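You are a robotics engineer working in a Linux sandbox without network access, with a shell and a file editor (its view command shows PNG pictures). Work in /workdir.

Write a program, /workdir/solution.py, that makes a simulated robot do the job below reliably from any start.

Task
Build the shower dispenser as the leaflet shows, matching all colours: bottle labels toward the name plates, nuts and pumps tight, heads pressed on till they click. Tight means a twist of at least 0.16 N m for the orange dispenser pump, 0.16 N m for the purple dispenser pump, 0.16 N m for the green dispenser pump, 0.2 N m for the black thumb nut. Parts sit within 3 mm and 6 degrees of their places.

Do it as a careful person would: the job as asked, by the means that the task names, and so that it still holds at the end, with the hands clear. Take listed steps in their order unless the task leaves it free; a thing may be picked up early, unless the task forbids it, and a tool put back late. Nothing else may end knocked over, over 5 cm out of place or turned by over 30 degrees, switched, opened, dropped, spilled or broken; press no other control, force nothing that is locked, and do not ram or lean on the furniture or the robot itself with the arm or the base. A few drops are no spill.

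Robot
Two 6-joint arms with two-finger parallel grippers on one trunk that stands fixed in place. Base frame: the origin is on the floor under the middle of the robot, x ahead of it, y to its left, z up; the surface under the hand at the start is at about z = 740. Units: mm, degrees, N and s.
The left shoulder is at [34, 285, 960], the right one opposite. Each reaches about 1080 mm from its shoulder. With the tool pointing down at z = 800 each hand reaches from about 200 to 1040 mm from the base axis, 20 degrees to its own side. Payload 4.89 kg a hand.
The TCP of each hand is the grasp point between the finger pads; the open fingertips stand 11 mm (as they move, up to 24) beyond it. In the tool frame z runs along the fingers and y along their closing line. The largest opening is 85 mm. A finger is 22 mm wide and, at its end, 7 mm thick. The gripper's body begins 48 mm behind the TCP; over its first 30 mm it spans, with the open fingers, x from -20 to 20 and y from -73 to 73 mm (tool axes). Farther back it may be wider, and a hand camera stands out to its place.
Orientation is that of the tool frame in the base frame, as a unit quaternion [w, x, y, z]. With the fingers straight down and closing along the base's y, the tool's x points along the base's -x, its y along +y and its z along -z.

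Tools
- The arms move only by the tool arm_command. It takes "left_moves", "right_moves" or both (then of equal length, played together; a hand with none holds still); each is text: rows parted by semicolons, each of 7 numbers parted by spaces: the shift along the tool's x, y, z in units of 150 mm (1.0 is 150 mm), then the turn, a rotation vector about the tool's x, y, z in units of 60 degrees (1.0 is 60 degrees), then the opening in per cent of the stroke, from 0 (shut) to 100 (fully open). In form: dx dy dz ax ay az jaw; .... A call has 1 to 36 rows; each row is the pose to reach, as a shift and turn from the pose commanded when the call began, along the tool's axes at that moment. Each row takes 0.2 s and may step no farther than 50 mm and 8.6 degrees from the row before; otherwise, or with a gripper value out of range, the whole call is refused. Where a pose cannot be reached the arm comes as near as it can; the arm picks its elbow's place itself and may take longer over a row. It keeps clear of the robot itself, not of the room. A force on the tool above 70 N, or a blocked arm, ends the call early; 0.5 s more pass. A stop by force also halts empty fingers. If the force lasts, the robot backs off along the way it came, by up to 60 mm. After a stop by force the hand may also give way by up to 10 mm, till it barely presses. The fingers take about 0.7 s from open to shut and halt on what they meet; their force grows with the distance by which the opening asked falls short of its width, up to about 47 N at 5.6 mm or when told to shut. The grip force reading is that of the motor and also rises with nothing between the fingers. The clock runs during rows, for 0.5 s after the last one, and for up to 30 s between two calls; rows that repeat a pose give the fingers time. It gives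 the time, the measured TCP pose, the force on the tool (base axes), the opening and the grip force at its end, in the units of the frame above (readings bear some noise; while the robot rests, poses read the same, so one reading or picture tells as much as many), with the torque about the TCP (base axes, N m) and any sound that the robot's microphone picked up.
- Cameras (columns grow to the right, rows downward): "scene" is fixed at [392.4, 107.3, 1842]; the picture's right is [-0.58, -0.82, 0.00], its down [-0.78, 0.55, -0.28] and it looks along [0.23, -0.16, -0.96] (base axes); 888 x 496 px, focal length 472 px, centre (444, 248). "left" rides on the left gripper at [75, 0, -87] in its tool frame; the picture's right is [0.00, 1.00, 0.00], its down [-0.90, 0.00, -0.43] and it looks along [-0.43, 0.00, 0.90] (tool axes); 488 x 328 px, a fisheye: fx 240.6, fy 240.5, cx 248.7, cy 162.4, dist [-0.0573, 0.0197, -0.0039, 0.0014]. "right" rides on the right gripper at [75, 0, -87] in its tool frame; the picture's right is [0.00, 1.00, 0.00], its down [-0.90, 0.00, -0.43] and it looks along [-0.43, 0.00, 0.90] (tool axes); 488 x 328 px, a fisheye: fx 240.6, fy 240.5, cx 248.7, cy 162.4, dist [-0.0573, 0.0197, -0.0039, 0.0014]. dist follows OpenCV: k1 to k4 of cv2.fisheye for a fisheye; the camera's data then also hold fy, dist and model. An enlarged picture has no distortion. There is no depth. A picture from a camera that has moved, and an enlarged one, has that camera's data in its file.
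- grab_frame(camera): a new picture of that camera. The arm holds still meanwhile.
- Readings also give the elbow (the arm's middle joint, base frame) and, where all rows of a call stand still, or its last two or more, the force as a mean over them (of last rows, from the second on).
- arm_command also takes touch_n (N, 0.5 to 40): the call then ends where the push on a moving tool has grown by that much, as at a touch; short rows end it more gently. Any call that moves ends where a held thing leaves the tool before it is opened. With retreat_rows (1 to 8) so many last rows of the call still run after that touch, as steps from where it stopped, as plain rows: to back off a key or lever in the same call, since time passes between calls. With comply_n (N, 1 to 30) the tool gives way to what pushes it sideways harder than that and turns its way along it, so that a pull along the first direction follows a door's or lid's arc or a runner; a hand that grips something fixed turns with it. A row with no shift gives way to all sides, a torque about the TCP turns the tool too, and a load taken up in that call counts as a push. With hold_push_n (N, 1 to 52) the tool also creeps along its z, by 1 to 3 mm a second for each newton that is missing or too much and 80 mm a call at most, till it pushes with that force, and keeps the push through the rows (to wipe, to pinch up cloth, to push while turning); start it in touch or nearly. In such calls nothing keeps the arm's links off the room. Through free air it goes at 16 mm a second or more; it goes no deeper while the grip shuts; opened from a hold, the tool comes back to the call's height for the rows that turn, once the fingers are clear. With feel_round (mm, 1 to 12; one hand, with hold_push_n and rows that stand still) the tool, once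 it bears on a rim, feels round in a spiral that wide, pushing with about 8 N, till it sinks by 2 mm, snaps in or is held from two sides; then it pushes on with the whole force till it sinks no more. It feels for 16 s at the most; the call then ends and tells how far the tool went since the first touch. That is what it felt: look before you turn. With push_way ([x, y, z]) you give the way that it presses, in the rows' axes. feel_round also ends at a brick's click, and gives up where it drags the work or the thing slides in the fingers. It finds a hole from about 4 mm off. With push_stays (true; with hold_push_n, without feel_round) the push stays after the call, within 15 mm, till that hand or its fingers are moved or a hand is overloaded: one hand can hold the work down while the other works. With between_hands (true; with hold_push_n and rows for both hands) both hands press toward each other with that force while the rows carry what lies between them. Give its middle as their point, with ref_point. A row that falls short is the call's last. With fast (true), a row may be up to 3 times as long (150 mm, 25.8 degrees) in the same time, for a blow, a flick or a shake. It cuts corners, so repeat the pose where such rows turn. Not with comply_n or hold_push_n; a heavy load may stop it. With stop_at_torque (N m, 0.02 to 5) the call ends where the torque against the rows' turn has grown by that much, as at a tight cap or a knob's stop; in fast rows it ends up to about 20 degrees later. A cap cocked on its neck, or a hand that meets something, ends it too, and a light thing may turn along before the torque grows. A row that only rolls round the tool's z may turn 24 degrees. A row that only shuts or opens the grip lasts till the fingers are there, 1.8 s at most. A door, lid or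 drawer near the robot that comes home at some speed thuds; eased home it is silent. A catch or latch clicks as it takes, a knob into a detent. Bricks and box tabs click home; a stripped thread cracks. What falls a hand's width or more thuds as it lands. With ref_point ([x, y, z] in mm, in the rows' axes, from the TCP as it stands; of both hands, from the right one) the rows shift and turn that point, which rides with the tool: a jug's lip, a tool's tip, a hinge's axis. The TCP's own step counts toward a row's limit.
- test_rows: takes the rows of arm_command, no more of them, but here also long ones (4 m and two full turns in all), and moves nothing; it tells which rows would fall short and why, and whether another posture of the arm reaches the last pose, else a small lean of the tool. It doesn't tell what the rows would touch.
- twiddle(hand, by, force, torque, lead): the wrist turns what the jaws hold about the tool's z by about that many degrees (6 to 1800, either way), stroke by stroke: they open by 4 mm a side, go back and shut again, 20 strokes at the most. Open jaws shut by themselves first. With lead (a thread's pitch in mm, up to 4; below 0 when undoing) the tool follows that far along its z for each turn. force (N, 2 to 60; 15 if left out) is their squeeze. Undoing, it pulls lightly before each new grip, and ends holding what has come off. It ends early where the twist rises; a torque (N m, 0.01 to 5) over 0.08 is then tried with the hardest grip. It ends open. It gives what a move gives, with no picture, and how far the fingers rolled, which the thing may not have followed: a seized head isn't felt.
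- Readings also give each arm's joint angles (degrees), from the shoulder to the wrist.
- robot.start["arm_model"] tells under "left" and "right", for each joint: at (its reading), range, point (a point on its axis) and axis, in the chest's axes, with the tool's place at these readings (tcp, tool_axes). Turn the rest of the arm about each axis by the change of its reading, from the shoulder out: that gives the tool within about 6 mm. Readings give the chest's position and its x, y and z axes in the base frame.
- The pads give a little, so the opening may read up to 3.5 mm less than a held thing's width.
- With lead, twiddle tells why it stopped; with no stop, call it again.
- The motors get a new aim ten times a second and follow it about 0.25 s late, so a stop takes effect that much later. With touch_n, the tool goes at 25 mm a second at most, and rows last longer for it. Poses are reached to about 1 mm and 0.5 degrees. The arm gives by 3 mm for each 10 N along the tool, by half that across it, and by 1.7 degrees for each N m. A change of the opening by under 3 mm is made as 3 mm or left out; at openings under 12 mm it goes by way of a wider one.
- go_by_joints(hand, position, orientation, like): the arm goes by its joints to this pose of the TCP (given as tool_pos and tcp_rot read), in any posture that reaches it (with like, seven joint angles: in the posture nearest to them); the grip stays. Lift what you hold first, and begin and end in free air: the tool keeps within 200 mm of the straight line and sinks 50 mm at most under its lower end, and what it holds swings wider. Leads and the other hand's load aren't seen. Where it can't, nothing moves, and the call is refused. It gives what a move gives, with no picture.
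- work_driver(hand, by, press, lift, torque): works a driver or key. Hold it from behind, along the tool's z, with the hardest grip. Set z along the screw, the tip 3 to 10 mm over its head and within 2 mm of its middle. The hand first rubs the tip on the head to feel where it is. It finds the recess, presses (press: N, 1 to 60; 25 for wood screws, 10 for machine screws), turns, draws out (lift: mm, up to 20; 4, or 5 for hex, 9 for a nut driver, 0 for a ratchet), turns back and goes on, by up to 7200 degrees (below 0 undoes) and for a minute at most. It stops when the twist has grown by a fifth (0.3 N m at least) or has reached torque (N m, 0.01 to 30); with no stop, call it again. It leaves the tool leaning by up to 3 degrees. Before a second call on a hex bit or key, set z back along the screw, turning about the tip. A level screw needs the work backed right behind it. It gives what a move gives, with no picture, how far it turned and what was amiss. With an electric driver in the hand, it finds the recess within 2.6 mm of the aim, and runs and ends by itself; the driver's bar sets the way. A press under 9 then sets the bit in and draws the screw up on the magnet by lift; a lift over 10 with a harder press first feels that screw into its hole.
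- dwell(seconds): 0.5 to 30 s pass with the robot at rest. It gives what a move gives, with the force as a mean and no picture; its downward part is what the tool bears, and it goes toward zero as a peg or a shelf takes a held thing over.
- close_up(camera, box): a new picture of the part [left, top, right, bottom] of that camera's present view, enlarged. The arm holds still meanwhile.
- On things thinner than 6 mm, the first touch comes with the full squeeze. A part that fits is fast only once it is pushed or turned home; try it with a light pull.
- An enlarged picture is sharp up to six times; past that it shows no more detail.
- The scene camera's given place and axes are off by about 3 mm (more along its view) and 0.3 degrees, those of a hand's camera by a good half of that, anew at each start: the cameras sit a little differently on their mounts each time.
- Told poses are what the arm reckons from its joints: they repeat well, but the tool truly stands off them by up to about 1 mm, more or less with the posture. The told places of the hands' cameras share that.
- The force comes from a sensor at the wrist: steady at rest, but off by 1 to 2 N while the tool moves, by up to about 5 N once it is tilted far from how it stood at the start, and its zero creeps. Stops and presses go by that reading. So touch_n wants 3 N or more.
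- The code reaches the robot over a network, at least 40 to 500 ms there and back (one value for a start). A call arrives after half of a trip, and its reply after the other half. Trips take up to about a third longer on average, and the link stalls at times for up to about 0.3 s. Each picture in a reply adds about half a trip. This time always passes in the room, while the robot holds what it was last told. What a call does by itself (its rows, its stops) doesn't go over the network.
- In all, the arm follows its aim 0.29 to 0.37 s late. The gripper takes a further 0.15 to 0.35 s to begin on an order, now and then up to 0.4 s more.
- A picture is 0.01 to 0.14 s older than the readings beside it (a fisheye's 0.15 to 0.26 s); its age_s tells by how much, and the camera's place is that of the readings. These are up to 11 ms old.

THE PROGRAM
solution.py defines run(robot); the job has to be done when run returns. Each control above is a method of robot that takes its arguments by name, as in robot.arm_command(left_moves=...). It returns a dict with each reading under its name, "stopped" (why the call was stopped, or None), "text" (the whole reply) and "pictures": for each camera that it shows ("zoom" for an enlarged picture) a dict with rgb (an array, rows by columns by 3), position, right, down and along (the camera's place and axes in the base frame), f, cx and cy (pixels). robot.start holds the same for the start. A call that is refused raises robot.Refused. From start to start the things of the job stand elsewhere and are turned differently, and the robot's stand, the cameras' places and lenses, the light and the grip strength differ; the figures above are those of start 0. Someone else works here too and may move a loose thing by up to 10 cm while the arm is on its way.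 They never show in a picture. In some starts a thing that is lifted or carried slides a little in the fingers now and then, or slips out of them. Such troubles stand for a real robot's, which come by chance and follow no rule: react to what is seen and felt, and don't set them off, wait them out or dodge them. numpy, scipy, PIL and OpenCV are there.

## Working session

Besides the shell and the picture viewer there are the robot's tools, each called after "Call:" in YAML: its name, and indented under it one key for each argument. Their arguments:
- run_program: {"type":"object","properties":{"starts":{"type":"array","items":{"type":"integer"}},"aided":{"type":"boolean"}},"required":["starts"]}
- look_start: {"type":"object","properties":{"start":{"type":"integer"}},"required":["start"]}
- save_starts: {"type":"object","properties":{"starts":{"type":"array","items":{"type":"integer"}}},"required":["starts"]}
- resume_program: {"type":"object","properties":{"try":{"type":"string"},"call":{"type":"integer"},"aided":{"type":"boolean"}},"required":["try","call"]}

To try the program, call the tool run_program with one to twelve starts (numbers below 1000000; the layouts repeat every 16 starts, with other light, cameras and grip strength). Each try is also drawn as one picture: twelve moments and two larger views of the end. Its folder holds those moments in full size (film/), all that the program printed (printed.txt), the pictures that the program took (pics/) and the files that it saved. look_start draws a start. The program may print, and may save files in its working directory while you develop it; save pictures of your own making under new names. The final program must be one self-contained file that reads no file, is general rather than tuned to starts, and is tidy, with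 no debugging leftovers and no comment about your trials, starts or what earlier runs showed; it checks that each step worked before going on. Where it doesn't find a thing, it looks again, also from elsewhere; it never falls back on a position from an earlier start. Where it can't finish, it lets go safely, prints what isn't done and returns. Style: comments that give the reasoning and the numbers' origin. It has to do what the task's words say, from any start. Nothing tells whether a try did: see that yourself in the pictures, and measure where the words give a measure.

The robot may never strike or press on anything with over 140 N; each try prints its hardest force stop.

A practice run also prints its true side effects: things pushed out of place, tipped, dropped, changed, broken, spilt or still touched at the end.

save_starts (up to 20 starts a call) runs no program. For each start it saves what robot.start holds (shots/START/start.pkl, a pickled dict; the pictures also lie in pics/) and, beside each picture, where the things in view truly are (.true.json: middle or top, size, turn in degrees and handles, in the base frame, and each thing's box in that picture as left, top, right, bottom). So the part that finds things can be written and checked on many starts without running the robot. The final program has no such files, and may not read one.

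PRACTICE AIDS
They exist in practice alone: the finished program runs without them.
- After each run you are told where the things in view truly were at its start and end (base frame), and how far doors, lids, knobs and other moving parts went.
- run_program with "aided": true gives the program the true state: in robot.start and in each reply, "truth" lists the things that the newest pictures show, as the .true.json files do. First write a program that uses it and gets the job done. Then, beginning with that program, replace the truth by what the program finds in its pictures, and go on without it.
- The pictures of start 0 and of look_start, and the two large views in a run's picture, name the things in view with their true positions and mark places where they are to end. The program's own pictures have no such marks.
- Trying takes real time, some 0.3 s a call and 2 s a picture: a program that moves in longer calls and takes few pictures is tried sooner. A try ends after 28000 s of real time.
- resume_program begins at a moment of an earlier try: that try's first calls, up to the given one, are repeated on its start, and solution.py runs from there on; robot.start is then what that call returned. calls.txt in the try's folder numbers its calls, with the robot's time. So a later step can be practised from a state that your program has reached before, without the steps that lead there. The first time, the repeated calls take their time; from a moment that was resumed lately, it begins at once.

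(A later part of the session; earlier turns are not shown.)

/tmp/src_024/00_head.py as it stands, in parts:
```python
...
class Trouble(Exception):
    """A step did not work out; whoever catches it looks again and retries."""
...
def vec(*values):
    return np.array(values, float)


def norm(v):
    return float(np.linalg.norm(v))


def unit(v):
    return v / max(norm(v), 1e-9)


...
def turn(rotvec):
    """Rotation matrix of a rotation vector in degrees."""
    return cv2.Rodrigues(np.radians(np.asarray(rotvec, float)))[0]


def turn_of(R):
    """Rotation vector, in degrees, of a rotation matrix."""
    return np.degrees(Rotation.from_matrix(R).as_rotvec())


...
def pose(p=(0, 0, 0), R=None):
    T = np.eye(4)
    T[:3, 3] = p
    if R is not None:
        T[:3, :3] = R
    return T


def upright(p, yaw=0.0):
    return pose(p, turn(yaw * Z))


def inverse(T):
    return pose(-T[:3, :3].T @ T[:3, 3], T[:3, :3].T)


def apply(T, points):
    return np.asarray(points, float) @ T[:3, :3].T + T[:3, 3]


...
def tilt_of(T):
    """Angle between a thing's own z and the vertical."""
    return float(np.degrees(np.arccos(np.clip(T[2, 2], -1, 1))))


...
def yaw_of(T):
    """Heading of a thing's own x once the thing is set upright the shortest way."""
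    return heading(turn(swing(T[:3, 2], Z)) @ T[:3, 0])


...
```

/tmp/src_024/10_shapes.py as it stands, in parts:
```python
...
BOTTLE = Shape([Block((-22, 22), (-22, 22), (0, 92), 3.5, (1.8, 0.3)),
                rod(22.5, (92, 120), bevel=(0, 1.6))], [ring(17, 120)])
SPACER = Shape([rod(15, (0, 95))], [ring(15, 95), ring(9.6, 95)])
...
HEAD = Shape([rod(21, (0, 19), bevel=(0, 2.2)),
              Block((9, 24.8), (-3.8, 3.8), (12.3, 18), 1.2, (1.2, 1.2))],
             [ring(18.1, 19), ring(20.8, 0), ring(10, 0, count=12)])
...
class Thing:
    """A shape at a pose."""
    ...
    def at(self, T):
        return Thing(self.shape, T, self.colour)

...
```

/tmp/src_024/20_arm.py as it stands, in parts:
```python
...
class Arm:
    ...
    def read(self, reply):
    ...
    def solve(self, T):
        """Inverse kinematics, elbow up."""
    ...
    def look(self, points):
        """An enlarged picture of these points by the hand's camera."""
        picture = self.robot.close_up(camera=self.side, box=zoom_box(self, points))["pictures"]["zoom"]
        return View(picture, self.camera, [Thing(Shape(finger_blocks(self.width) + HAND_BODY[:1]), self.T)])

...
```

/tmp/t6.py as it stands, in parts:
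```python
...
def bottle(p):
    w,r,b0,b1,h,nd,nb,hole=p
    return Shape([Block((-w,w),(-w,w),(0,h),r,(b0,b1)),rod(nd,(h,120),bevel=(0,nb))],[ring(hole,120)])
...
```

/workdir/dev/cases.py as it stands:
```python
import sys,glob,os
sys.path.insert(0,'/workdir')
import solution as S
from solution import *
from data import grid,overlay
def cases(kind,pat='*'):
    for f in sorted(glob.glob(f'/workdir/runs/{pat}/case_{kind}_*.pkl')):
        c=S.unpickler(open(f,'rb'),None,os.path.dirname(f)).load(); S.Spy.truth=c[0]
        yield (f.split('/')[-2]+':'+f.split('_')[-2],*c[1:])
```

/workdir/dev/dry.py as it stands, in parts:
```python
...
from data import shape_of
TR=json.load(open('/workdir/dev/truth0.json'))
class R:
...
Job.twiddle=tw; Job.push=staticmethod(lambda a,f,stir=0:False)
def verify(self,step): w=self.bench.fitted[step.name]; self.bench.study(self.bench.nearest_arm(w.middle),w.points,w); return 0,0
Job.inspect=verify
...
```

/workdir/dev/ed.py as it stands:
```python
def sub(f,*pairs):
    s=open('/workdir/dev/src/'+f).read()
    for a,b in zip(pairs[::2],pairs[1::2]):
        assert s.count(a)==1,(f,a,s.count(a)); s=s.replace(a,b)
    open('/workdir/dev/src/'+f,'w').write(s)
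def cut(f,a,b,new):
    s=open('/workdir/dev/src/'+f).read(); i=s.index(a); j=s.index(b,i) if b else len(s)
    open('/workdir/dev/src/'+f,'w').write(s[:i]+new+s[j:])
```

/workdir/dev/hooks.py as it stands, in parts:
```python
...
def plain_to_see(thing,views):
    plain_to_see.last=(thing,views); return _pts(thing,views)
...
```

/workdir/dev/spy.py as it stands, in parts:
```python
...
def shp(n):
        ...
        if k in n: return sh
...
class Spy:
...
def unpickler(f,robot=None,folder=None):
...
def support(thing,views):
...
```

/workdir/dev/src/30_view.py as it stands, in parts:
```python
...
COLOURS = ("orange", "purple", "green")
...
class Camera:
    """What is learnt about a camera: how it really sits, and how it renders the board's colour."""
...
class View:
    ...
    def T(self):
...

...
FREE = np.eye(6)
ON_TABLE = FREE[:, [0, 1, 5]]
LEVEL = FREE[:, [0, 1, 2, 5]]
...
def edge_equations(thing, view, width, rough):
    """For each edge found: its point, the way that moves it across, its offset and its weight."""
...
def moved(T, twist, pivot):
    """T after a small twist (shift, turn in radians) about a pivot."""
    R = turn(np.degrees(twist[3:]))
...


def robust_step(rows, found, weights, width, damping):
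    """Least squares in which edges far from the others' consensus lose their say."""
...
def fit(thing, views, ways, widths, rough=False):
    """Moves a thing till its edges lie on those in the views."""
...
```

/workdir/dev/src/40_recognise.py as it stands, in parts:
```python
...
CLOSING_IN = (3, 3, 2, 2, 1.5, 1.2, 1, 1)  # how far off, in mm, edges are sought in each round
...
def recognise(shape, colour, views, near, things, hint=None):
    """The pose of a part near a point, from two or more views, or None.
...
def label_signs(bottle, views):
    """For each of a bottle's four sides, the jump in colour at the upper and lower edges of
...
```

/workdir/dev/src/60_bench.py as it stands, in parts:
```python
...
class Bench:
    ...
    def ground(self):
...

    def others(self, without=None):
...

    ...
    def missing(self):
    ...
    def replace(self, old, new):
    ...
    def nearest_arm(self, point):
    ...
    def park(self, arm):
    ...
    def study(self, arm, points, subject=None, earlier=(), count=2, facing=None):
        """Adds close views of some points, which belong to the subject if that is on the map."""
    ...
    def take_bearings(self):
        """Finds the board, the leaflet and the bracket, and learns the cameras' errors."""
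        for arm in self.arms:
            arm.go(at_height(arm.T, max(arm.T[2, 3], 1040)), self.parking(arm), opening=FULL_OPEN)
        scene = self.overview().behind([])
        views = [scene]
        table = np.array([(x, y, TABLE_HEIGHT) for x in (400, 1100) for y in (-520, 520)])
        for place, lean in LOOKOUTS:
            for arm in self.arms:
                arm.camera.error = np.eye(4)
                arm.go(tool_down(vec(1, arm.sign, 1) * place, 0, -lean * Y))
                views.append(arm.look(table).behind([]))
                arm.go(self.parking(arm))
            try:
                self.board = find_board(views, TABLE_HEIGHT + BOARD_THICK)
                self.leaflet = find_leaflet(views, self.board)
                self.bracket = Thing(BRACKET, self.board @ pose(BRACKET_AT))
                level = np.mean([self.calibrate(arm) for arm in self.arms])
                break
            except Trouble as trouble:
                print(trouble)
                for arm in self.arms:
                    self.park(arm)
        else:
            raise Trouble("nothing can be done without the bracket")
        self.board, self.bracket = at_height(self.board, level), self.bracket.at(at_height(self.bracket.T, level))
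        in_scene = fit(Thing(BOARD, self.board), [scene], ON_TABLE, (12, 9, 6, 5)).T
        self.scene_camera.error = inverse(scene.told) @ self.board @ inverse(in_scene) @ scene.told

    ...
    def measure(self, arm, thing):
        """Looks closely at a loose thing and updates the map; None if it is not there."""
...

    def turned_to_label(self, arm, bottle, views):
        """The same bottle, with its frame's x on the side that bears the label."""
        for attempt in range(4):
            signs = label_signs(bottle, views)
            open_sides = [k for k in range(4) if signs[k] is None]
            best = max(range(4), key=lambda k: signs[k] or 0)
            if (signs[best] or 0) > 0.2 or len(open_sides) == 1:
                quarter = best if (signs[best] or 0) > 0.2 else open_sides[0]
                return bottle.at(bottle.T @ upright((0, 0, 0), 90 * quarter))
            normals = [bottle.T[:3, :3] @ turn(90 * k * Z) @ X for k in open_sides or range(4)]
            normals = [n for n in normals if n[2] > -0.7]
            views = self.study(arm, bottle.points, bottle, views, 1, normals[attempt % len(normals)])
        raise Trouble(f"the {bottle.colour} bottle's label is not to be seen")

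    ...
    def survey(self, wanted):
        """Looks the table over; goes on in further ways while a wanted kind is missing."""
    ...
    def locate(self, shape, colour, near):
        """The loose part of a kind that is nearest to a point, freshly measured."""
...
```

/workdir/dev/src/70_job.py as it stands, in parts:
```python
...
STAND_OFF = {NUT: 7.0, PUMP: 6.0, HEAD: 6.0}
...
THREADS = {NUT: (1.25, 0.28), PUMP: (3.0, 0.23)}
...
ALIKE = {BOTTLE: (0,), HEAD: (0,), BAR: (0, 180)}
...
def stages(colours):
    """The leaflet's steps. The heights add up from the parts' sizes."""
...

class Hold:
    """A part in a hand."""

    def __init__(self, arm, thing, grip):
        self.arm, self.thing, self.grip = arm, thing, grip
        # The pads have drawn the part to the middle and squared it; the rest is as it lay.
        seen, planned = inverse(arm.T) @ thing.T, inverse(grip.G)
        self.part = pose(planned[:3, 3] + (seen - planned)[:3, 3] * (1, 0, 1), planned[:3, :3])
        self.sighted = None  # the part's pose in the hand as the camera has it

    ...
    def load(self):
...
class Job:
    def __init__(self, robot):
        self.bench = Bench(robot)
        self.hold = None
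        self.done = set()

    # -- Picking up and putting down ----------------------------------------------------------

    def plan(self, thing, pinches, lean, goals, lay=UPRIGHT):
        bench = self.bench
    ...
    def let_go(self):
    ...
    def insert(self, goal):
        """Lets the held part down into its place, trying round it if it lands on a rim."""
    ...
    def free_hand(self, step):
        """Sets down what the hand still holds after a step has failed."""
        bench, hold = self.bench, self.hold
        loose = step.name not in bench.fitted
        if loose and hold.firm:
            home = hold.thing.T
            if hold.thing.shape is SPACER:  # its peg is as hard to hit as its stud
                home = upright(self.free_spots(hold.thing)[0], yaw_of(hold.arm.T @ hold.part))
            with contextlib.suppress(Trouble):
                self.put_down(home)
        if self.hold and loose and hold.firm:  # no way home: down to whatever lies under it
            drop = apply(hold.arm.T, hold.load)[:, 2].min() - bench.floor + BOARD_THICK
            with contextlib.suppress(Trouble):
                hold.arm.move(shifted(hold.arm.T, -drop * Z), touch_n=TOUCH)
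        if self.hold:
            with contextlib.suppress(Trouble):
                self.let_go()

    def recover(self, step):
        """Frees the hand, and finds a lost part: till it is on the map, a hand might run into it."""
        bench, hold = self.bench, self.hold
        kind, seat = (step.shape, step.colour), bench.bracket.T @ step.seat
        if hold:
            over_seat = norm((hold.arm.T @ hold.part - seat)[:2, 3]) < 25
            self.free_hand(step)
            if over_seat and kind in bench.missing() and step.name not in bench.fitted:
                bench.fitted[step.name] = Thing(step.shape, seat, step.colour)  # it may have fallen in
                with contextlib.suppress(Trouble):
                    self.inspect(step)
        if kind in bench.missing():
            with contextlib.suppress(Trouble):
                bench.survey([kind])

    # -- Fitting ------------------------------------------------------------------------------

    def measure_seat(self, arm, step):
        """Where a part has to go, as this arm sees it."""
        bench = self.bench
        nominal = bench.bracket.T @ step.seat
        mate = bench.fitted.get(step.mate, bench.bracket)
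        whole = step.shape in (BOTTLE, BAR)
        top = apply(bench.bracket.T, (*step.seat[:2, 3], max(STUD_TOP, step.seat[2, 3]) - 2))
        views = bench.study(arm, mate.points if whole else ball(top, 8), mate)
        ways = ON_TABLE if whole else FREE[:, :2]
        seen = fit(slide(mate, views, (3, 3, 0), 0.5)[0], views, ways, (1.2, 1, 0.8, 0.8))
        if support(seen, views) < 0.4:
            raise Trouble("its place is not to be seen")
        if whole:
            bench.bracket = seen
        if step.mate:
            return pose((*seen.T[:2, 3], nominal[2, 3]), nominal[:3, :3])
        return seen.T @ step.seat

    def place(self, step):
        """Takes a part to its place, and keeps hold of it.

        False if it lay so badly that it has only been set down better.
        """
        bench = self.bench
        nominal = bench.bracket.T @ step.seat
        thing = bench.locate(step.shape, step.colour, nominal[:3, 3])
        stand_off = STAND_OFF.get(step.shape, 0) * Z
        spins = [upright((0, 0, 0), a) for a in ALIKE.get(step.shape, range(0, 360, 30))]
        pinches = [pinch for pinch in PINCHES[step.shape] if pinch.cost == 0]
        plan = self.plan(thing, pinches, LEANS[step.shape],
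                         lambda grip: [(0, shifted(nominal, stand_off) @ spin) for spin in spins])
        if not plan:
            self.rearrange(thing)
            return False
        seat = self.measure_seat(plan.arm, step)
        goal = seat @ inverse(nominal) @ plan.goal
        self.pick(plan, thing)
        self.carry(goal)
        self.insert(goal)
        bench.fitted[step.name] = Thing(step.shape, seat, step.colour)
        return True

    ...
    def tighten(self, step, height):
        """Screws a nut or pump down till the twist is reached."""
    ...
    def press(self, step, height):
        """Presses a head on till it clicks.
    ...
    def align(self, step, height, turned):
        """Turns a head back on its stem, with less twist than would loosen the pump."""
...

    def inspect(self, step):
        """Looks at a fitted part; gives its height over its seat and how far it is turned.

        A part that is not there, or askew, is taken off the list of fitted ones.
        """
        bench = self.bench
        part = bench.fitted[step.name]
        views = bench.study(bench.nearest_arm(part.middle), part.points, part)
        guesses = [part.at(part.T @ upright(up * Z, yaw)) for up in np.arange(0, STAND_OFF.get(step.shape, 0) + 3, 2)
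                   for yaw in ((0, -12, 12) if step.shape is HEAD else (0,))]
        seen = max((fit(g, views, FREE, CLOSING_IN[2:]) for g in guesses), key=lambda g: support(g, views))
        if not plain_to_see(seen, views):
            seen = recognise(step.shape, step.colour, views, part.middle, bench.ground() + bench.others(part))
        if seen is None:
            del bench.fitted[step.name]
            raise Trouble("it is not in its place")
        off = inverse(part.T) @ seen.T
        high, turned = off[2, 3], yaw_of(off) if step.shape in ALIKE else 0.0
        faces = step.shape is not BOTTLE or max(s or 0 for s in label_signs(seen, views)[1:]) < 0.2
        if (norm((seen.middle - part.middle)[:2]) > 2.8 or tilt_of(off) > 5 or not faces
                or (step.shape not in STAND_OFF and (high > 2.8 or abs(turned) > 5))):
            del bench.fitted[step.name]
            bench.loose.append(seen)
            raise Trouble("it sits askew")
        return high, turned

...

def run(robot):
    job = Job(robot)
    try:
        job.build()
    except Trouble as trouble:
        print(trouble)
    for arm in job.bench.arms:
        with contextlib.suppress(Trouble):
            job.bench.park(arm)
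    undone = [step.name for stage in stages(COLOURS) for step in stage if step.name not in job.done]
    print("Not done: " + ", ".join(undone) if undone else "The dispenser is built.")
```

```bash
cd /workdir/dev; cat > t_cal.py <<'E'
import sys,glob
sys.path.insert(0,'/workdir/dev')
from cases import *
def ld(f): return S.unpickler(open(f,'rb'),None,os.path.dirname(f)).load()
def groups(s):
    G={}
    lines=[l for l in open(f'/workdir/runs/024_start{s}/dev.txt') if ' calibrate ' in l]
    keys=[vec(*map(float,l.split('cam (')[1].split(')')[0].split())) for l in lines]
    for f in sorted(glob.glob(f'/workdir/runs/024_start{s}/case_*')):
        k=f.split('case_')[1].split('_')[0]
        if k=='insp': truth,part,v,t=ld(f)
        elif k=='rec': truth,sh,c,v,n,l,t,h=ld(f)
        else: continue
        if t is None or t.shape in (SPACER,) or support(t,v)<0.55: continue
        p=t.shape.points; c=apply(t.T,(p.min(0)+p.max(0))/2)
        tr=[x['centre'] for x in truth if shp(x['name']) is t.shape and norm(c-x['centre'])<4]
        if tr: G.setdefault(int(np.argmin([norm(v[0].camera.error[:3,3]-k) for k in keys])),[]).append((t,v,vec(*tr[0])))
    return G
def score(items,cam):
    res,err,sup=[],[],[]
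    for t,views,tr in items:
        for v in views: v.camera.error=cam.error
        t=fit(t,views,FREE,(2,1.5,1.2,1,1)); d=[]
        for v in views[:2]:
            ways=np.zeros((6,2)); d0=unit(t.middle-v.eye); a=unit(np.cross(d0,X)); ways[:3,0]=a; ways[:3,1]=np.cross(d0,a)
            d.append((fit(t,[v],ways,(1.5,1,1)).T-t.T)[:3,3])
        res.append(norm(d[0]-d[1])); p=t.shape.points; err.append(apply(t.T,(p.min(0)+p.max(0))/2)-tr); sup.append(support(t,views))
    err=np.array(err)
    return np.mean(sup),np.sqrt(np.mean(np.square(res))),np.sqrt((err[:,:2]**2).sum(1).mean()),np.sqrt((err[:,2]**2).mean())
def cal2(things,views,camera,widths,nu,prior):
    stance=[min(k for k,o in enumerate(views) if norm(o.T[:3,:3]-v.T[:3,:3])<0.1) for v in views]
    n=7+3*len(things)
    for width in widths:
        rows,found,weights=[],[],[]
        for (k,thing),(s,view) in itertools.product(enumerate(things),zip(stance,views)):
            points,across,offsets,weight=edge_equations(thing,view,width,False)
            row=np.zeros((len(points),n+3*len(views))); R=view.T[:3,:3]
            row[:,:6]=-np.c_[across@R,np.cross(points-view.eye,across)@R]
            row[:,6]=across[:,2]
            row[:,7+3*k:10+3*k]=np.c_[across,np.cross(points-thing.middle,across)]@ON_TABLE
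            row[:,n+3*s:n+3*s+3]=across
            rows.append(row),found.append(offsets),weights.append(weight)
        rows,found=np.vstack(rows),np.concatenate(found)
        damping=vec(*[0.3*prior**.5]*3,*[3e4*prior]*3,0.05,*[0.05,0.05,100]*len(things),*[nu]*3*len(views))
        e=np.zeros(len(damping)); e[:6]=*camera.error[:3,3],*np.radians(turn_of(camera.error[:3,:3]))
        if prior<=1: e*=0
        step=robust_step(rows,found+rows@e,np.concatenate(weights),width,damping)-e if False else None
        w=np.concatenate(weights); say=w
        for _ in range(4):
            step=np.linalg.solve(rows.T@(rows*say[:,None])+np.diag(damping),rows.T@(say*found)-damping*e)
            say=w/(1+((found-rows@step)/(0.25*width))**2)
        camera.error=camera.error@pose(step[:3],turn(np.degrees(step[3:6])))
        things=[t.at(moved(t.T,ON_TABLE@step[7+3*k:10+3*k]+FREE[2]*step[6],t.middle)) for k,t in enumerate(things)]
    return things
VAR=[(1e6,1),(30,1),(5,1),(30,10),(5,10)]
tot=[]
for s in sys.argv[1:]:
    G=groups(s)
    for arm,f in enumerate(sorted(glob.glob(f'/workdir/runs/025_start{s}/case_cal_*'))[1::2]):
        truth,things,views,w=ld(f); cam=views[0].camera; e0=cam.error.copy()
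        for v in views: v.camera=cam
        old=Camera(); old.error=G[arm][0][1][0].camera.error.copy(); out=[score(G[arm],old)]
        for nu,prior in VAR:
            cam.error=e0.copy(); cal2(things,views,cam,(1.5,1.2,1,1,1),nu,prior); out.append(score(G[arm],cam))
        print(s,arm,*['| %.3f %.2f %.2f %.2f'%o for o in out],flush=True); tot.append(out)
print('mean ',*['| %.3f %.2f %.2f %.2f'%tuple(o) for o in np.mean(tot,0)])
E
(python3 t_cal.py 104 99 112 110 > /tmp/o1 &  python3 t_cal.py 101 106 105 111 > /tmp/o2; wait); cat /tmp/o1 /tmp/o2
```

```text
104 0 | 0.677 1.11 1.22 0.53 | 0.726 0.23 1.37 0.62 | 0.727 0.23 1.38 0.70 | 0.726 0.23 1.37 0.60 | 0.727 0.33 1.50 1.37 | 0.727 0.34 1.64 2.16
104 1 | 0.697 0.37 0.83 0.86 | 0.697 0.33 0.75 1.01 | 0.696 0.32 0.75 1.02 | 0.696 0.34 0.76 1.01 | 0.696 0.34 0.75 1.03 | 0.696 0.31 0.77 1.01
99 0 | 0.653 0.69 1.19 0.77 | 0.682 0.24 0.95 0.33 | 0.682 0.26 0.97 0.35 | 0.681 0.27 0.97 0.32 | 0.681 0.28 0.97 0.53 | 0.681 0.31 1.02 0.85
99 1 | 0.706 0.30 0.72 0.57 | 0.705 0.29 0.74 0.83 | 0.706 0.27 0.71 0.72 | 0.706 0.26 0.71 0.66 | 0.706 0.29 0.71 0.75 | 0.706 0.29 0.69 0.74
112 0 | 0.677 0.80 0.85 1.29 | 0.688 0.31 0.95 0.85 | 0.688 0.30 0.96 0.82 | 0.688 0.28 0.96 0.82 | 0.688 0.35 0.94 1.17 | 0.687 0.32 0.92 1.51
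112 1 | 0.641 0.70 0.79 1.15 | 0.654 0.23 0.64 0.44 | 0.654 0.23 0.64 0.43 | 0.654 0.23 0.65 0.44 | 0.654 0.26 0.67 0.44 | 0.654 0.26 0.68 0.59
110 0 | 0.695 0.52 0.40 0.35 | 0.697 0.14 0.37 0.31 | 0.697 0.13 0.36 0.35 | 0.697 0.14 0.36 0.40 | 0.697 0.12 0.37 0.29 | 0.697 0.12 0.38 0.43
110 1 | 0.690 0.43 0.43 0.52 | 0.692 0.22 0.42 0.50 | 0.692 0.25 0.42 0.52 | 0.692 0.25 0.42 0.51 | 0.692 0.26 0.41 0.37 | 0.692 0.26 0.41 0.27
mean  | 0.679 0.62 0.80 0.76 | 0.693 0.25 0.77 0.61 | 0.693 0.25 0.78 0.61 | 0.693 0.25 0.77 0.59 | 0.693 0.28 0.79 0.74 | 0.693 0.28 0.81 0.95
101 0 | 0.687 0.26 0.51 0.33 | 0.687 0.25 0.56 0.33 | 0.687 0.27 0.54 0.45 | 0.687 0.28 0.54 0.52 | 0.687 0.28 0.56 0.45 | 0.687 0.29 0.57 0.51
101 1 | 0.712 0.49 0.75 0.71 | 0.714 0.28 0.71 0.70 | 0.715 0.26 0.67 0.60 | 0.715 0.26 0.65 0.55 | 0.714 0.26 0.75 0.94 | 0.712 0.26 0.91 1.66
106 0 | 0.707 0.33 0.81 0.19 | 0.707 0.32 0.77 0.40 | 0.707 0.31 0.77 0.26 | 0.707 0.31 0.77 0.25 | 0.707 0.33 0.78 0.28 | 0.707 0.33 0.80 0.39
106 1 | 0.664 0.58 0.86 0.87 | 0.671 0.28 0.90 0.40 | 0.671 0.29 0.90 0.39 | 0.670 0.31 0.90 0.40 | 0.671 0.32 0.91 0.39 | 0.670 0.33 0.91 0.48
105 0 | 0.692 0.31 1.17 0.41 | 0.692 0.19 1.18 0.66 | 0.692 0.19 1.19 0.68 | 0.692 0.18 1.19 0.71 | 0.692 0.19 1.21 0.71 | 0.692 0.19 1.25 0.64
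105 1 | 0.660 0.52 0.64 0.33 | 0.660 0.23 0.61 0.32 | 0.660 0.23 0.60 0.32 | 0.660 0.22 0.60 0.32 | 0.660 0.20 0.62 0.44 | 0.660 0.22 0.65 0.69
111 0 | 0.714 0.20 0.60 0.37 | 0.714 0.17 0.62 0.26 | 0.714 0.17 0.62 0.25 | 0.714 0.17 0.63 0.24 | 0.714 0.17 0.62 0.35 | 0.714 0.17 0.62 0.52
111 1 | 0.674 0.48 0.60 0.41 | 0.676 0.24 0.63 0.36 | 0.676 0.23 0.64 0.38 | 0.676 0.24 0.63 0.39 | 0.676 0.24 0.63 0.36 | 0.676 0.24 0.63 0.36
mean  | 0.689 0.40 0.74 0.45 | 0.690 0.25 0.75 0.43 | 0.690 0.24 0.74 0.42 | 0.690 0.25 0.74 0.42 | 0.690 0.25 0.76 0.49 | 0.690 0.25 0.79 0.66
```

```bash
cd /workdir/dev; cat > /tmp/e.py <<'E'
from ed import *
sub('60_bench.py','''    def turned_to_label(self''','''    def on_bracket(self, thing):
        return bool(np.all(abs(apply(inverse(self.bracket.T), thing.middle)[:2]) < (35, 125)))

    def turned_to_label(self''')
sub('70_job.py',
'''class Hold:
''','''def is_seated(seen, part):
    """Whether a thing as seen counts as being where a fitted part belongs.

    What is screwed or pressed on may be fast there, so it has to be plainly off to count as loose.
    """
    off, aside = inverse(part.T) @ seen.T, norm((seen.middle - part.middle)[:2])
    if part.shape in STAND_OFF:
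        return aside < 5 and tilt_of(off) < 20 and -4 < off[2, 3] < STAND_OFF[part.shape] + 6
    return aside < 2.8 and tilt_of(off) < 5 and off[2, 3] < 2.8 and (part.shape not in ALIKE or abs(yaw_of(off)) < 5)


class Hold:
''',
'''        self.hold = None
        self.done = set()
''','''        self.hold = None
        self.stages, self.done = stages(COLOURS), set()

    def in_place(self, step):
        return Thing(step.shape, self.bench.bracket.T @ step.seat, step.colour)
''',
'''            home = hold.thing.T
            if hold.thing.shape is SPACER:  # its peg is as hard to hit as its stud
                home =''','''            home = hold.thing.T
            if step.shape is SPACER or bench.on_bracket(hold.thing):  # a peg is as hard to hit as a stud
                home =''')
cut('70_job.py','    def recover(self, step):','    # -- Fitting ---','''    def recover(self, step):
        """Frees the hand, and finds a lost part: till it is on the map, a hand might run into it."""
        bench, hold = self.bench, self.hold
        kind, seated = (step.shape, step.colour), self.in_place(step)
        if hold:
            over_seat = norm((hold.arm.T @ hold.part - seated.T)[:2, 3]) < 25
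            self.free_hand(step)
            if over_seat and kind in bench.missing() and step.name not in bench.fitted:
                bench.fitted[step.name] = seated  # it may have fallen in
                with contextlib.suppress(Trouble):
                    self.inspect(step)
        if kind in bench.missing():
            with contextlib.suppress(Trouble):
                bench.survey([kind])
        # Till the bar holds them, the bottles may have been knocked: they get another look.
        if hold and "lock bar" not in bench.fitted and not any(map(bench.on_bracket, bench.loose)):
            self.done -= {bottle.name for bottle in self.stages[0]}

''')
sub('70_job.py',
'''        nominal = bench.bracket.T @ step.seat
        mate = bench''','''        nominal = self.in_place(step).T
        mate = bench''',
'''    def place(self, step):
        """Takes a part to its place, and keeps hold of it.

        False if it lay so badly that it has only been set down better.
        """
        bench = self.bench
        nominal = bench.bracket.T @ step.seat
        thing = bench.locate(step.shape, step.colour, nominal[:3, 3])
''','''    def adopt(self, thing):
        """Lists a loose thing as fitted if it is on its seat: the whole might come up with it."""
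        for step in itertools.chain(*self.stages):
            part = self.in_place(step)
            if (part.shape, part.colour) == (thing.shape, thing.colour) and is_seated(thing, part):
                self.bench.replace(thing, None)
                self.bench.fitted[step.name] = part
                return True
        return False

    def place(self, step):
        """Takes a part to its place, and keeps hold of it.

        False if it was there already, or lay so badly that it has only been set down better.
        """
        bench, nominal = self.bench, self.in_place(step).T
        thing = bench.locate(step.shape, step.colour, nominal[:3, 3])
        if step.shape in STAND_OFF and self.adopt(thing):
            return False
''')
cut('70_job.py','    def inspect(self, step):','def run(robot):','''    def sight(self, part, views):
        """A fitted part as these views show it, or None.

        Two views tell the tilt of a small part poorly, so a tilt has to fit clearly better than none.
        """
        guesses = [part.at(part.T @ upright(up * Z, yaw)) for up in np.arange(0, STAND_OFF.get(part.shape, 0) + 3, 2)
                   for yaw in ((0, -12, 12) if part.shape is HEAD else (0,))]
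        fits = [(fit(guess, views, ways, CLOSING_IN[2:]), handicap)
                for guess in guesses for ways, handicap in ((LEVEL, 0), (FREE, 0.03))]
        seen = max(fits, key=lambda f: support(f[0], views) - f[1])[0]
        if plain_to_see(seen, views):
            return seen
        return recognise(part.shape, part.colour, views, part.middle, self.bench.ground() + self.bench.others(part))

    def inspect(self, step):
        """Looks at a fitted part; gives its height over its seat, its turn and its tilt.

        A part that two looks from different sides find gone, or askew, is no longer listed as fitted.
        """
        bench, views, askew = self.bench, [], None
        part = bench.fitted[step.name]
        for _ in range(2):
            views = bench.study(bench.nearest_arm(part.middle), part.points, part, views)[-2:]
            seen = self.sight(part, views)
            if seen and is_seated(seen, part) and not (
                    step.shape is BOTTLE and any((sign or 0) > 0.2 for sign in label_signs(seen, views)[1:])):
                off = inverse(part.T) @ seen.T
                return off[2, 3], yaw_of(off) if step.shape in ALIKE else 0.0, tilt_of(off)
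            askew = seen or askew
        del bench.fitted[step.name]
        bench.replace(None, askew)
        raise Trouble("it sits askew" if askew else "it is not in its place")

    def fasten(self, step, height, turned):
        """Does what a part needs once it is on its seat, and leaves it."""
        if step.shape in THREADS:
            self.tighten(step, height)
        elif step.shape is HEAD:
            if abs(turned) > 3:
                self.align(step, height, turned)
            if height > 1.5:
                self.press(step, height)
        else:
            self.let_go()

    def fit_part(self, step):
        """One attempt at a step, from wherever an earlier one has left the part."""
        if step.name not in self.bench.fitted:
            if not self.place(step):
                return
            self.fasten(step, STAND_OFF.get(step.shape, 0), 0.0)
        elif step.shape in STAND_OFF:
            self.fasten(step, *self.inspect(step)[:2])
        height, turned, tilt = self.inspect(step)
        # The task allows 3 mm and 6 degrees; the rest is kept for the error of the measure.
        if step.shape in STAND_OFF and (height > 2.5 or abs(turned) > 4.5 or tilt > 5):
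            raise Trouble(f"it stands {height:.1f} mm high, turned by {turned:.0f} and tilted by {tilt:.0f} degrees")
        self.done.add(step.name)

    def open_steps(self):
        """The steps still to do, stage by stage."""
        return [steps for steps in ([s for s in stage if s.name not in self.done] for stage in self.stages) if steps]

    def assemble(self):
        """Works through the stages. Within one the order is free, so a troublesome part waits its turn."""
        attempts, troubles = collections.Counter(), collections.Counter()
        while self.open_steps():
            steps = [s for s in self.open_steps()[0] if troubles[s.name] < 7 and attempts[s.name] < 20]
            if not steps:
                raise Trouble("the stages that follow build on this one")
            step = min(steps, key=lambda s: troubles[s.name])
            attempts[step.name] += 1
            try:
                self.fit_part(step)
            except Trouble as trouble:
                print(f"{step.name}: {trouble}")
                troubles[step.name] += 1
                self.recover(step)

    def build(self):
        self.bench.take_bearings()
        self.stages = stages(self.bench.colours)
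        self.bench.survey([(BOTTLE, colour) for colour in COLOURS])
        self.assemble()


''')
sub('70_job.py','''    undone = [step.name for stage in stages(COLOURS) for step in stage if step.name not in job.done]
''','''    undone = [step.name for step in itertools.chain(*job.open_steps())]
''')
E
PYTHONPATH=. python3 /tmp/e.py; cat > resume.py <<'E'
# ---- resume harness: RESUME=(folder, call, step names) is set by a file before this one ----
def _resumed(robot):
    folder,n,names=RESUME; folder='/workdir/runs/'+folder
    job=unpickler(open(f'{folder}/state_{n}.pkl','rb'),robot,folder).load(); b=job.bench
    if b.notes and len(b.notes[0])==2: b.notes=[]
    for arm in b.arms: arm.read(robot.start); arm.robot=robot
    b.robot=robot; Spy.n=n
    job.stages=stages(b.colours)
    if names: job.stages=[[s for s in stage if s.name in names or s.name in job.done] for stage in job.stages]
    if 'prepare' in globals(): prepare(job)
    try: job.assemble()
    except Trouble as e: print(e)
    for arm in b.arms: b.park(arm)
    print('done',sorted(job.done))
_run=_resumed
E
sed -i 's/return 0,0$/return 0,0,0/' dry.py; cat drop.py; grep -n "_in(r" -A3 hooks.py spy.py
```

```text
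# ---- fault injection, practice only ----
LIMIT=4200
class Drop:
    rng=None; seen=set(); armed=False; trials=0
    P={BOTTLE:0.2,SPACER:0.5,BAR:0.6,NUT:0.4,PUMP:0.4,HEAD:0.4}
_place=Job.place
def place(self,step):
    if Drop.rng is None: Drop.rng=np.random.default_rng(int(abs(self.bench.robot.start['left_tool_pos'][0]*1000+self.bench.board[0,3]*77)))
    Drop.step=step
    if step.name not in Drop.seen:
        Drop.seen.add(step.name); Drop.armed=Drop.rng.random()<Drop.P[step.shape]
    return _place(self,step)
Job.place=place
_carry=Job.carry
def carry(self,goal):
    if not Drop.armed: return _carry(self,goal)
    Drop.armed=False; hold=self.hold; arm=hold.arm
    self.bench.park(self.bench.arms[arm is self.bench.arms[0]])
    def play(rows,**o):
        del arm.play
        k=int(Drop.rng.uniform(0.15,0.85)*len(rows))
        arm.play(rows[:k]+[(T,hold.grip.width+8) for T,_ in (rows+rows[-1:]*5)[k:k+5]])
        note('DROP',nm(hold.thing),f'row {k} of {len(rows)}',r1(arm.T[:3,3])); Drop.kind=hold.thing.shape,hold.thing.colour
        raise Trouble('dropped on purpose; left the tool')
    arm.play=play
    _carry(self,goal)
Job.carry=carry
hooks.py:24:def _in(r,j,s):
hooks.py-25-    t,v=plain_to_see.last; case('insp',j.bench.fitted[s.name],v,t)
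hooks.py-26-    return f'{s.name}: high {r[0]:.1f} turned {r[1]:.1f} {vs(t)} sup {support(t,v):.2f} paint {[round(paint_on(t,x) or -1,2) for x in v] if t.colour else ""}'
hooks.py-27-spy(Job,'inspect',_in)
```

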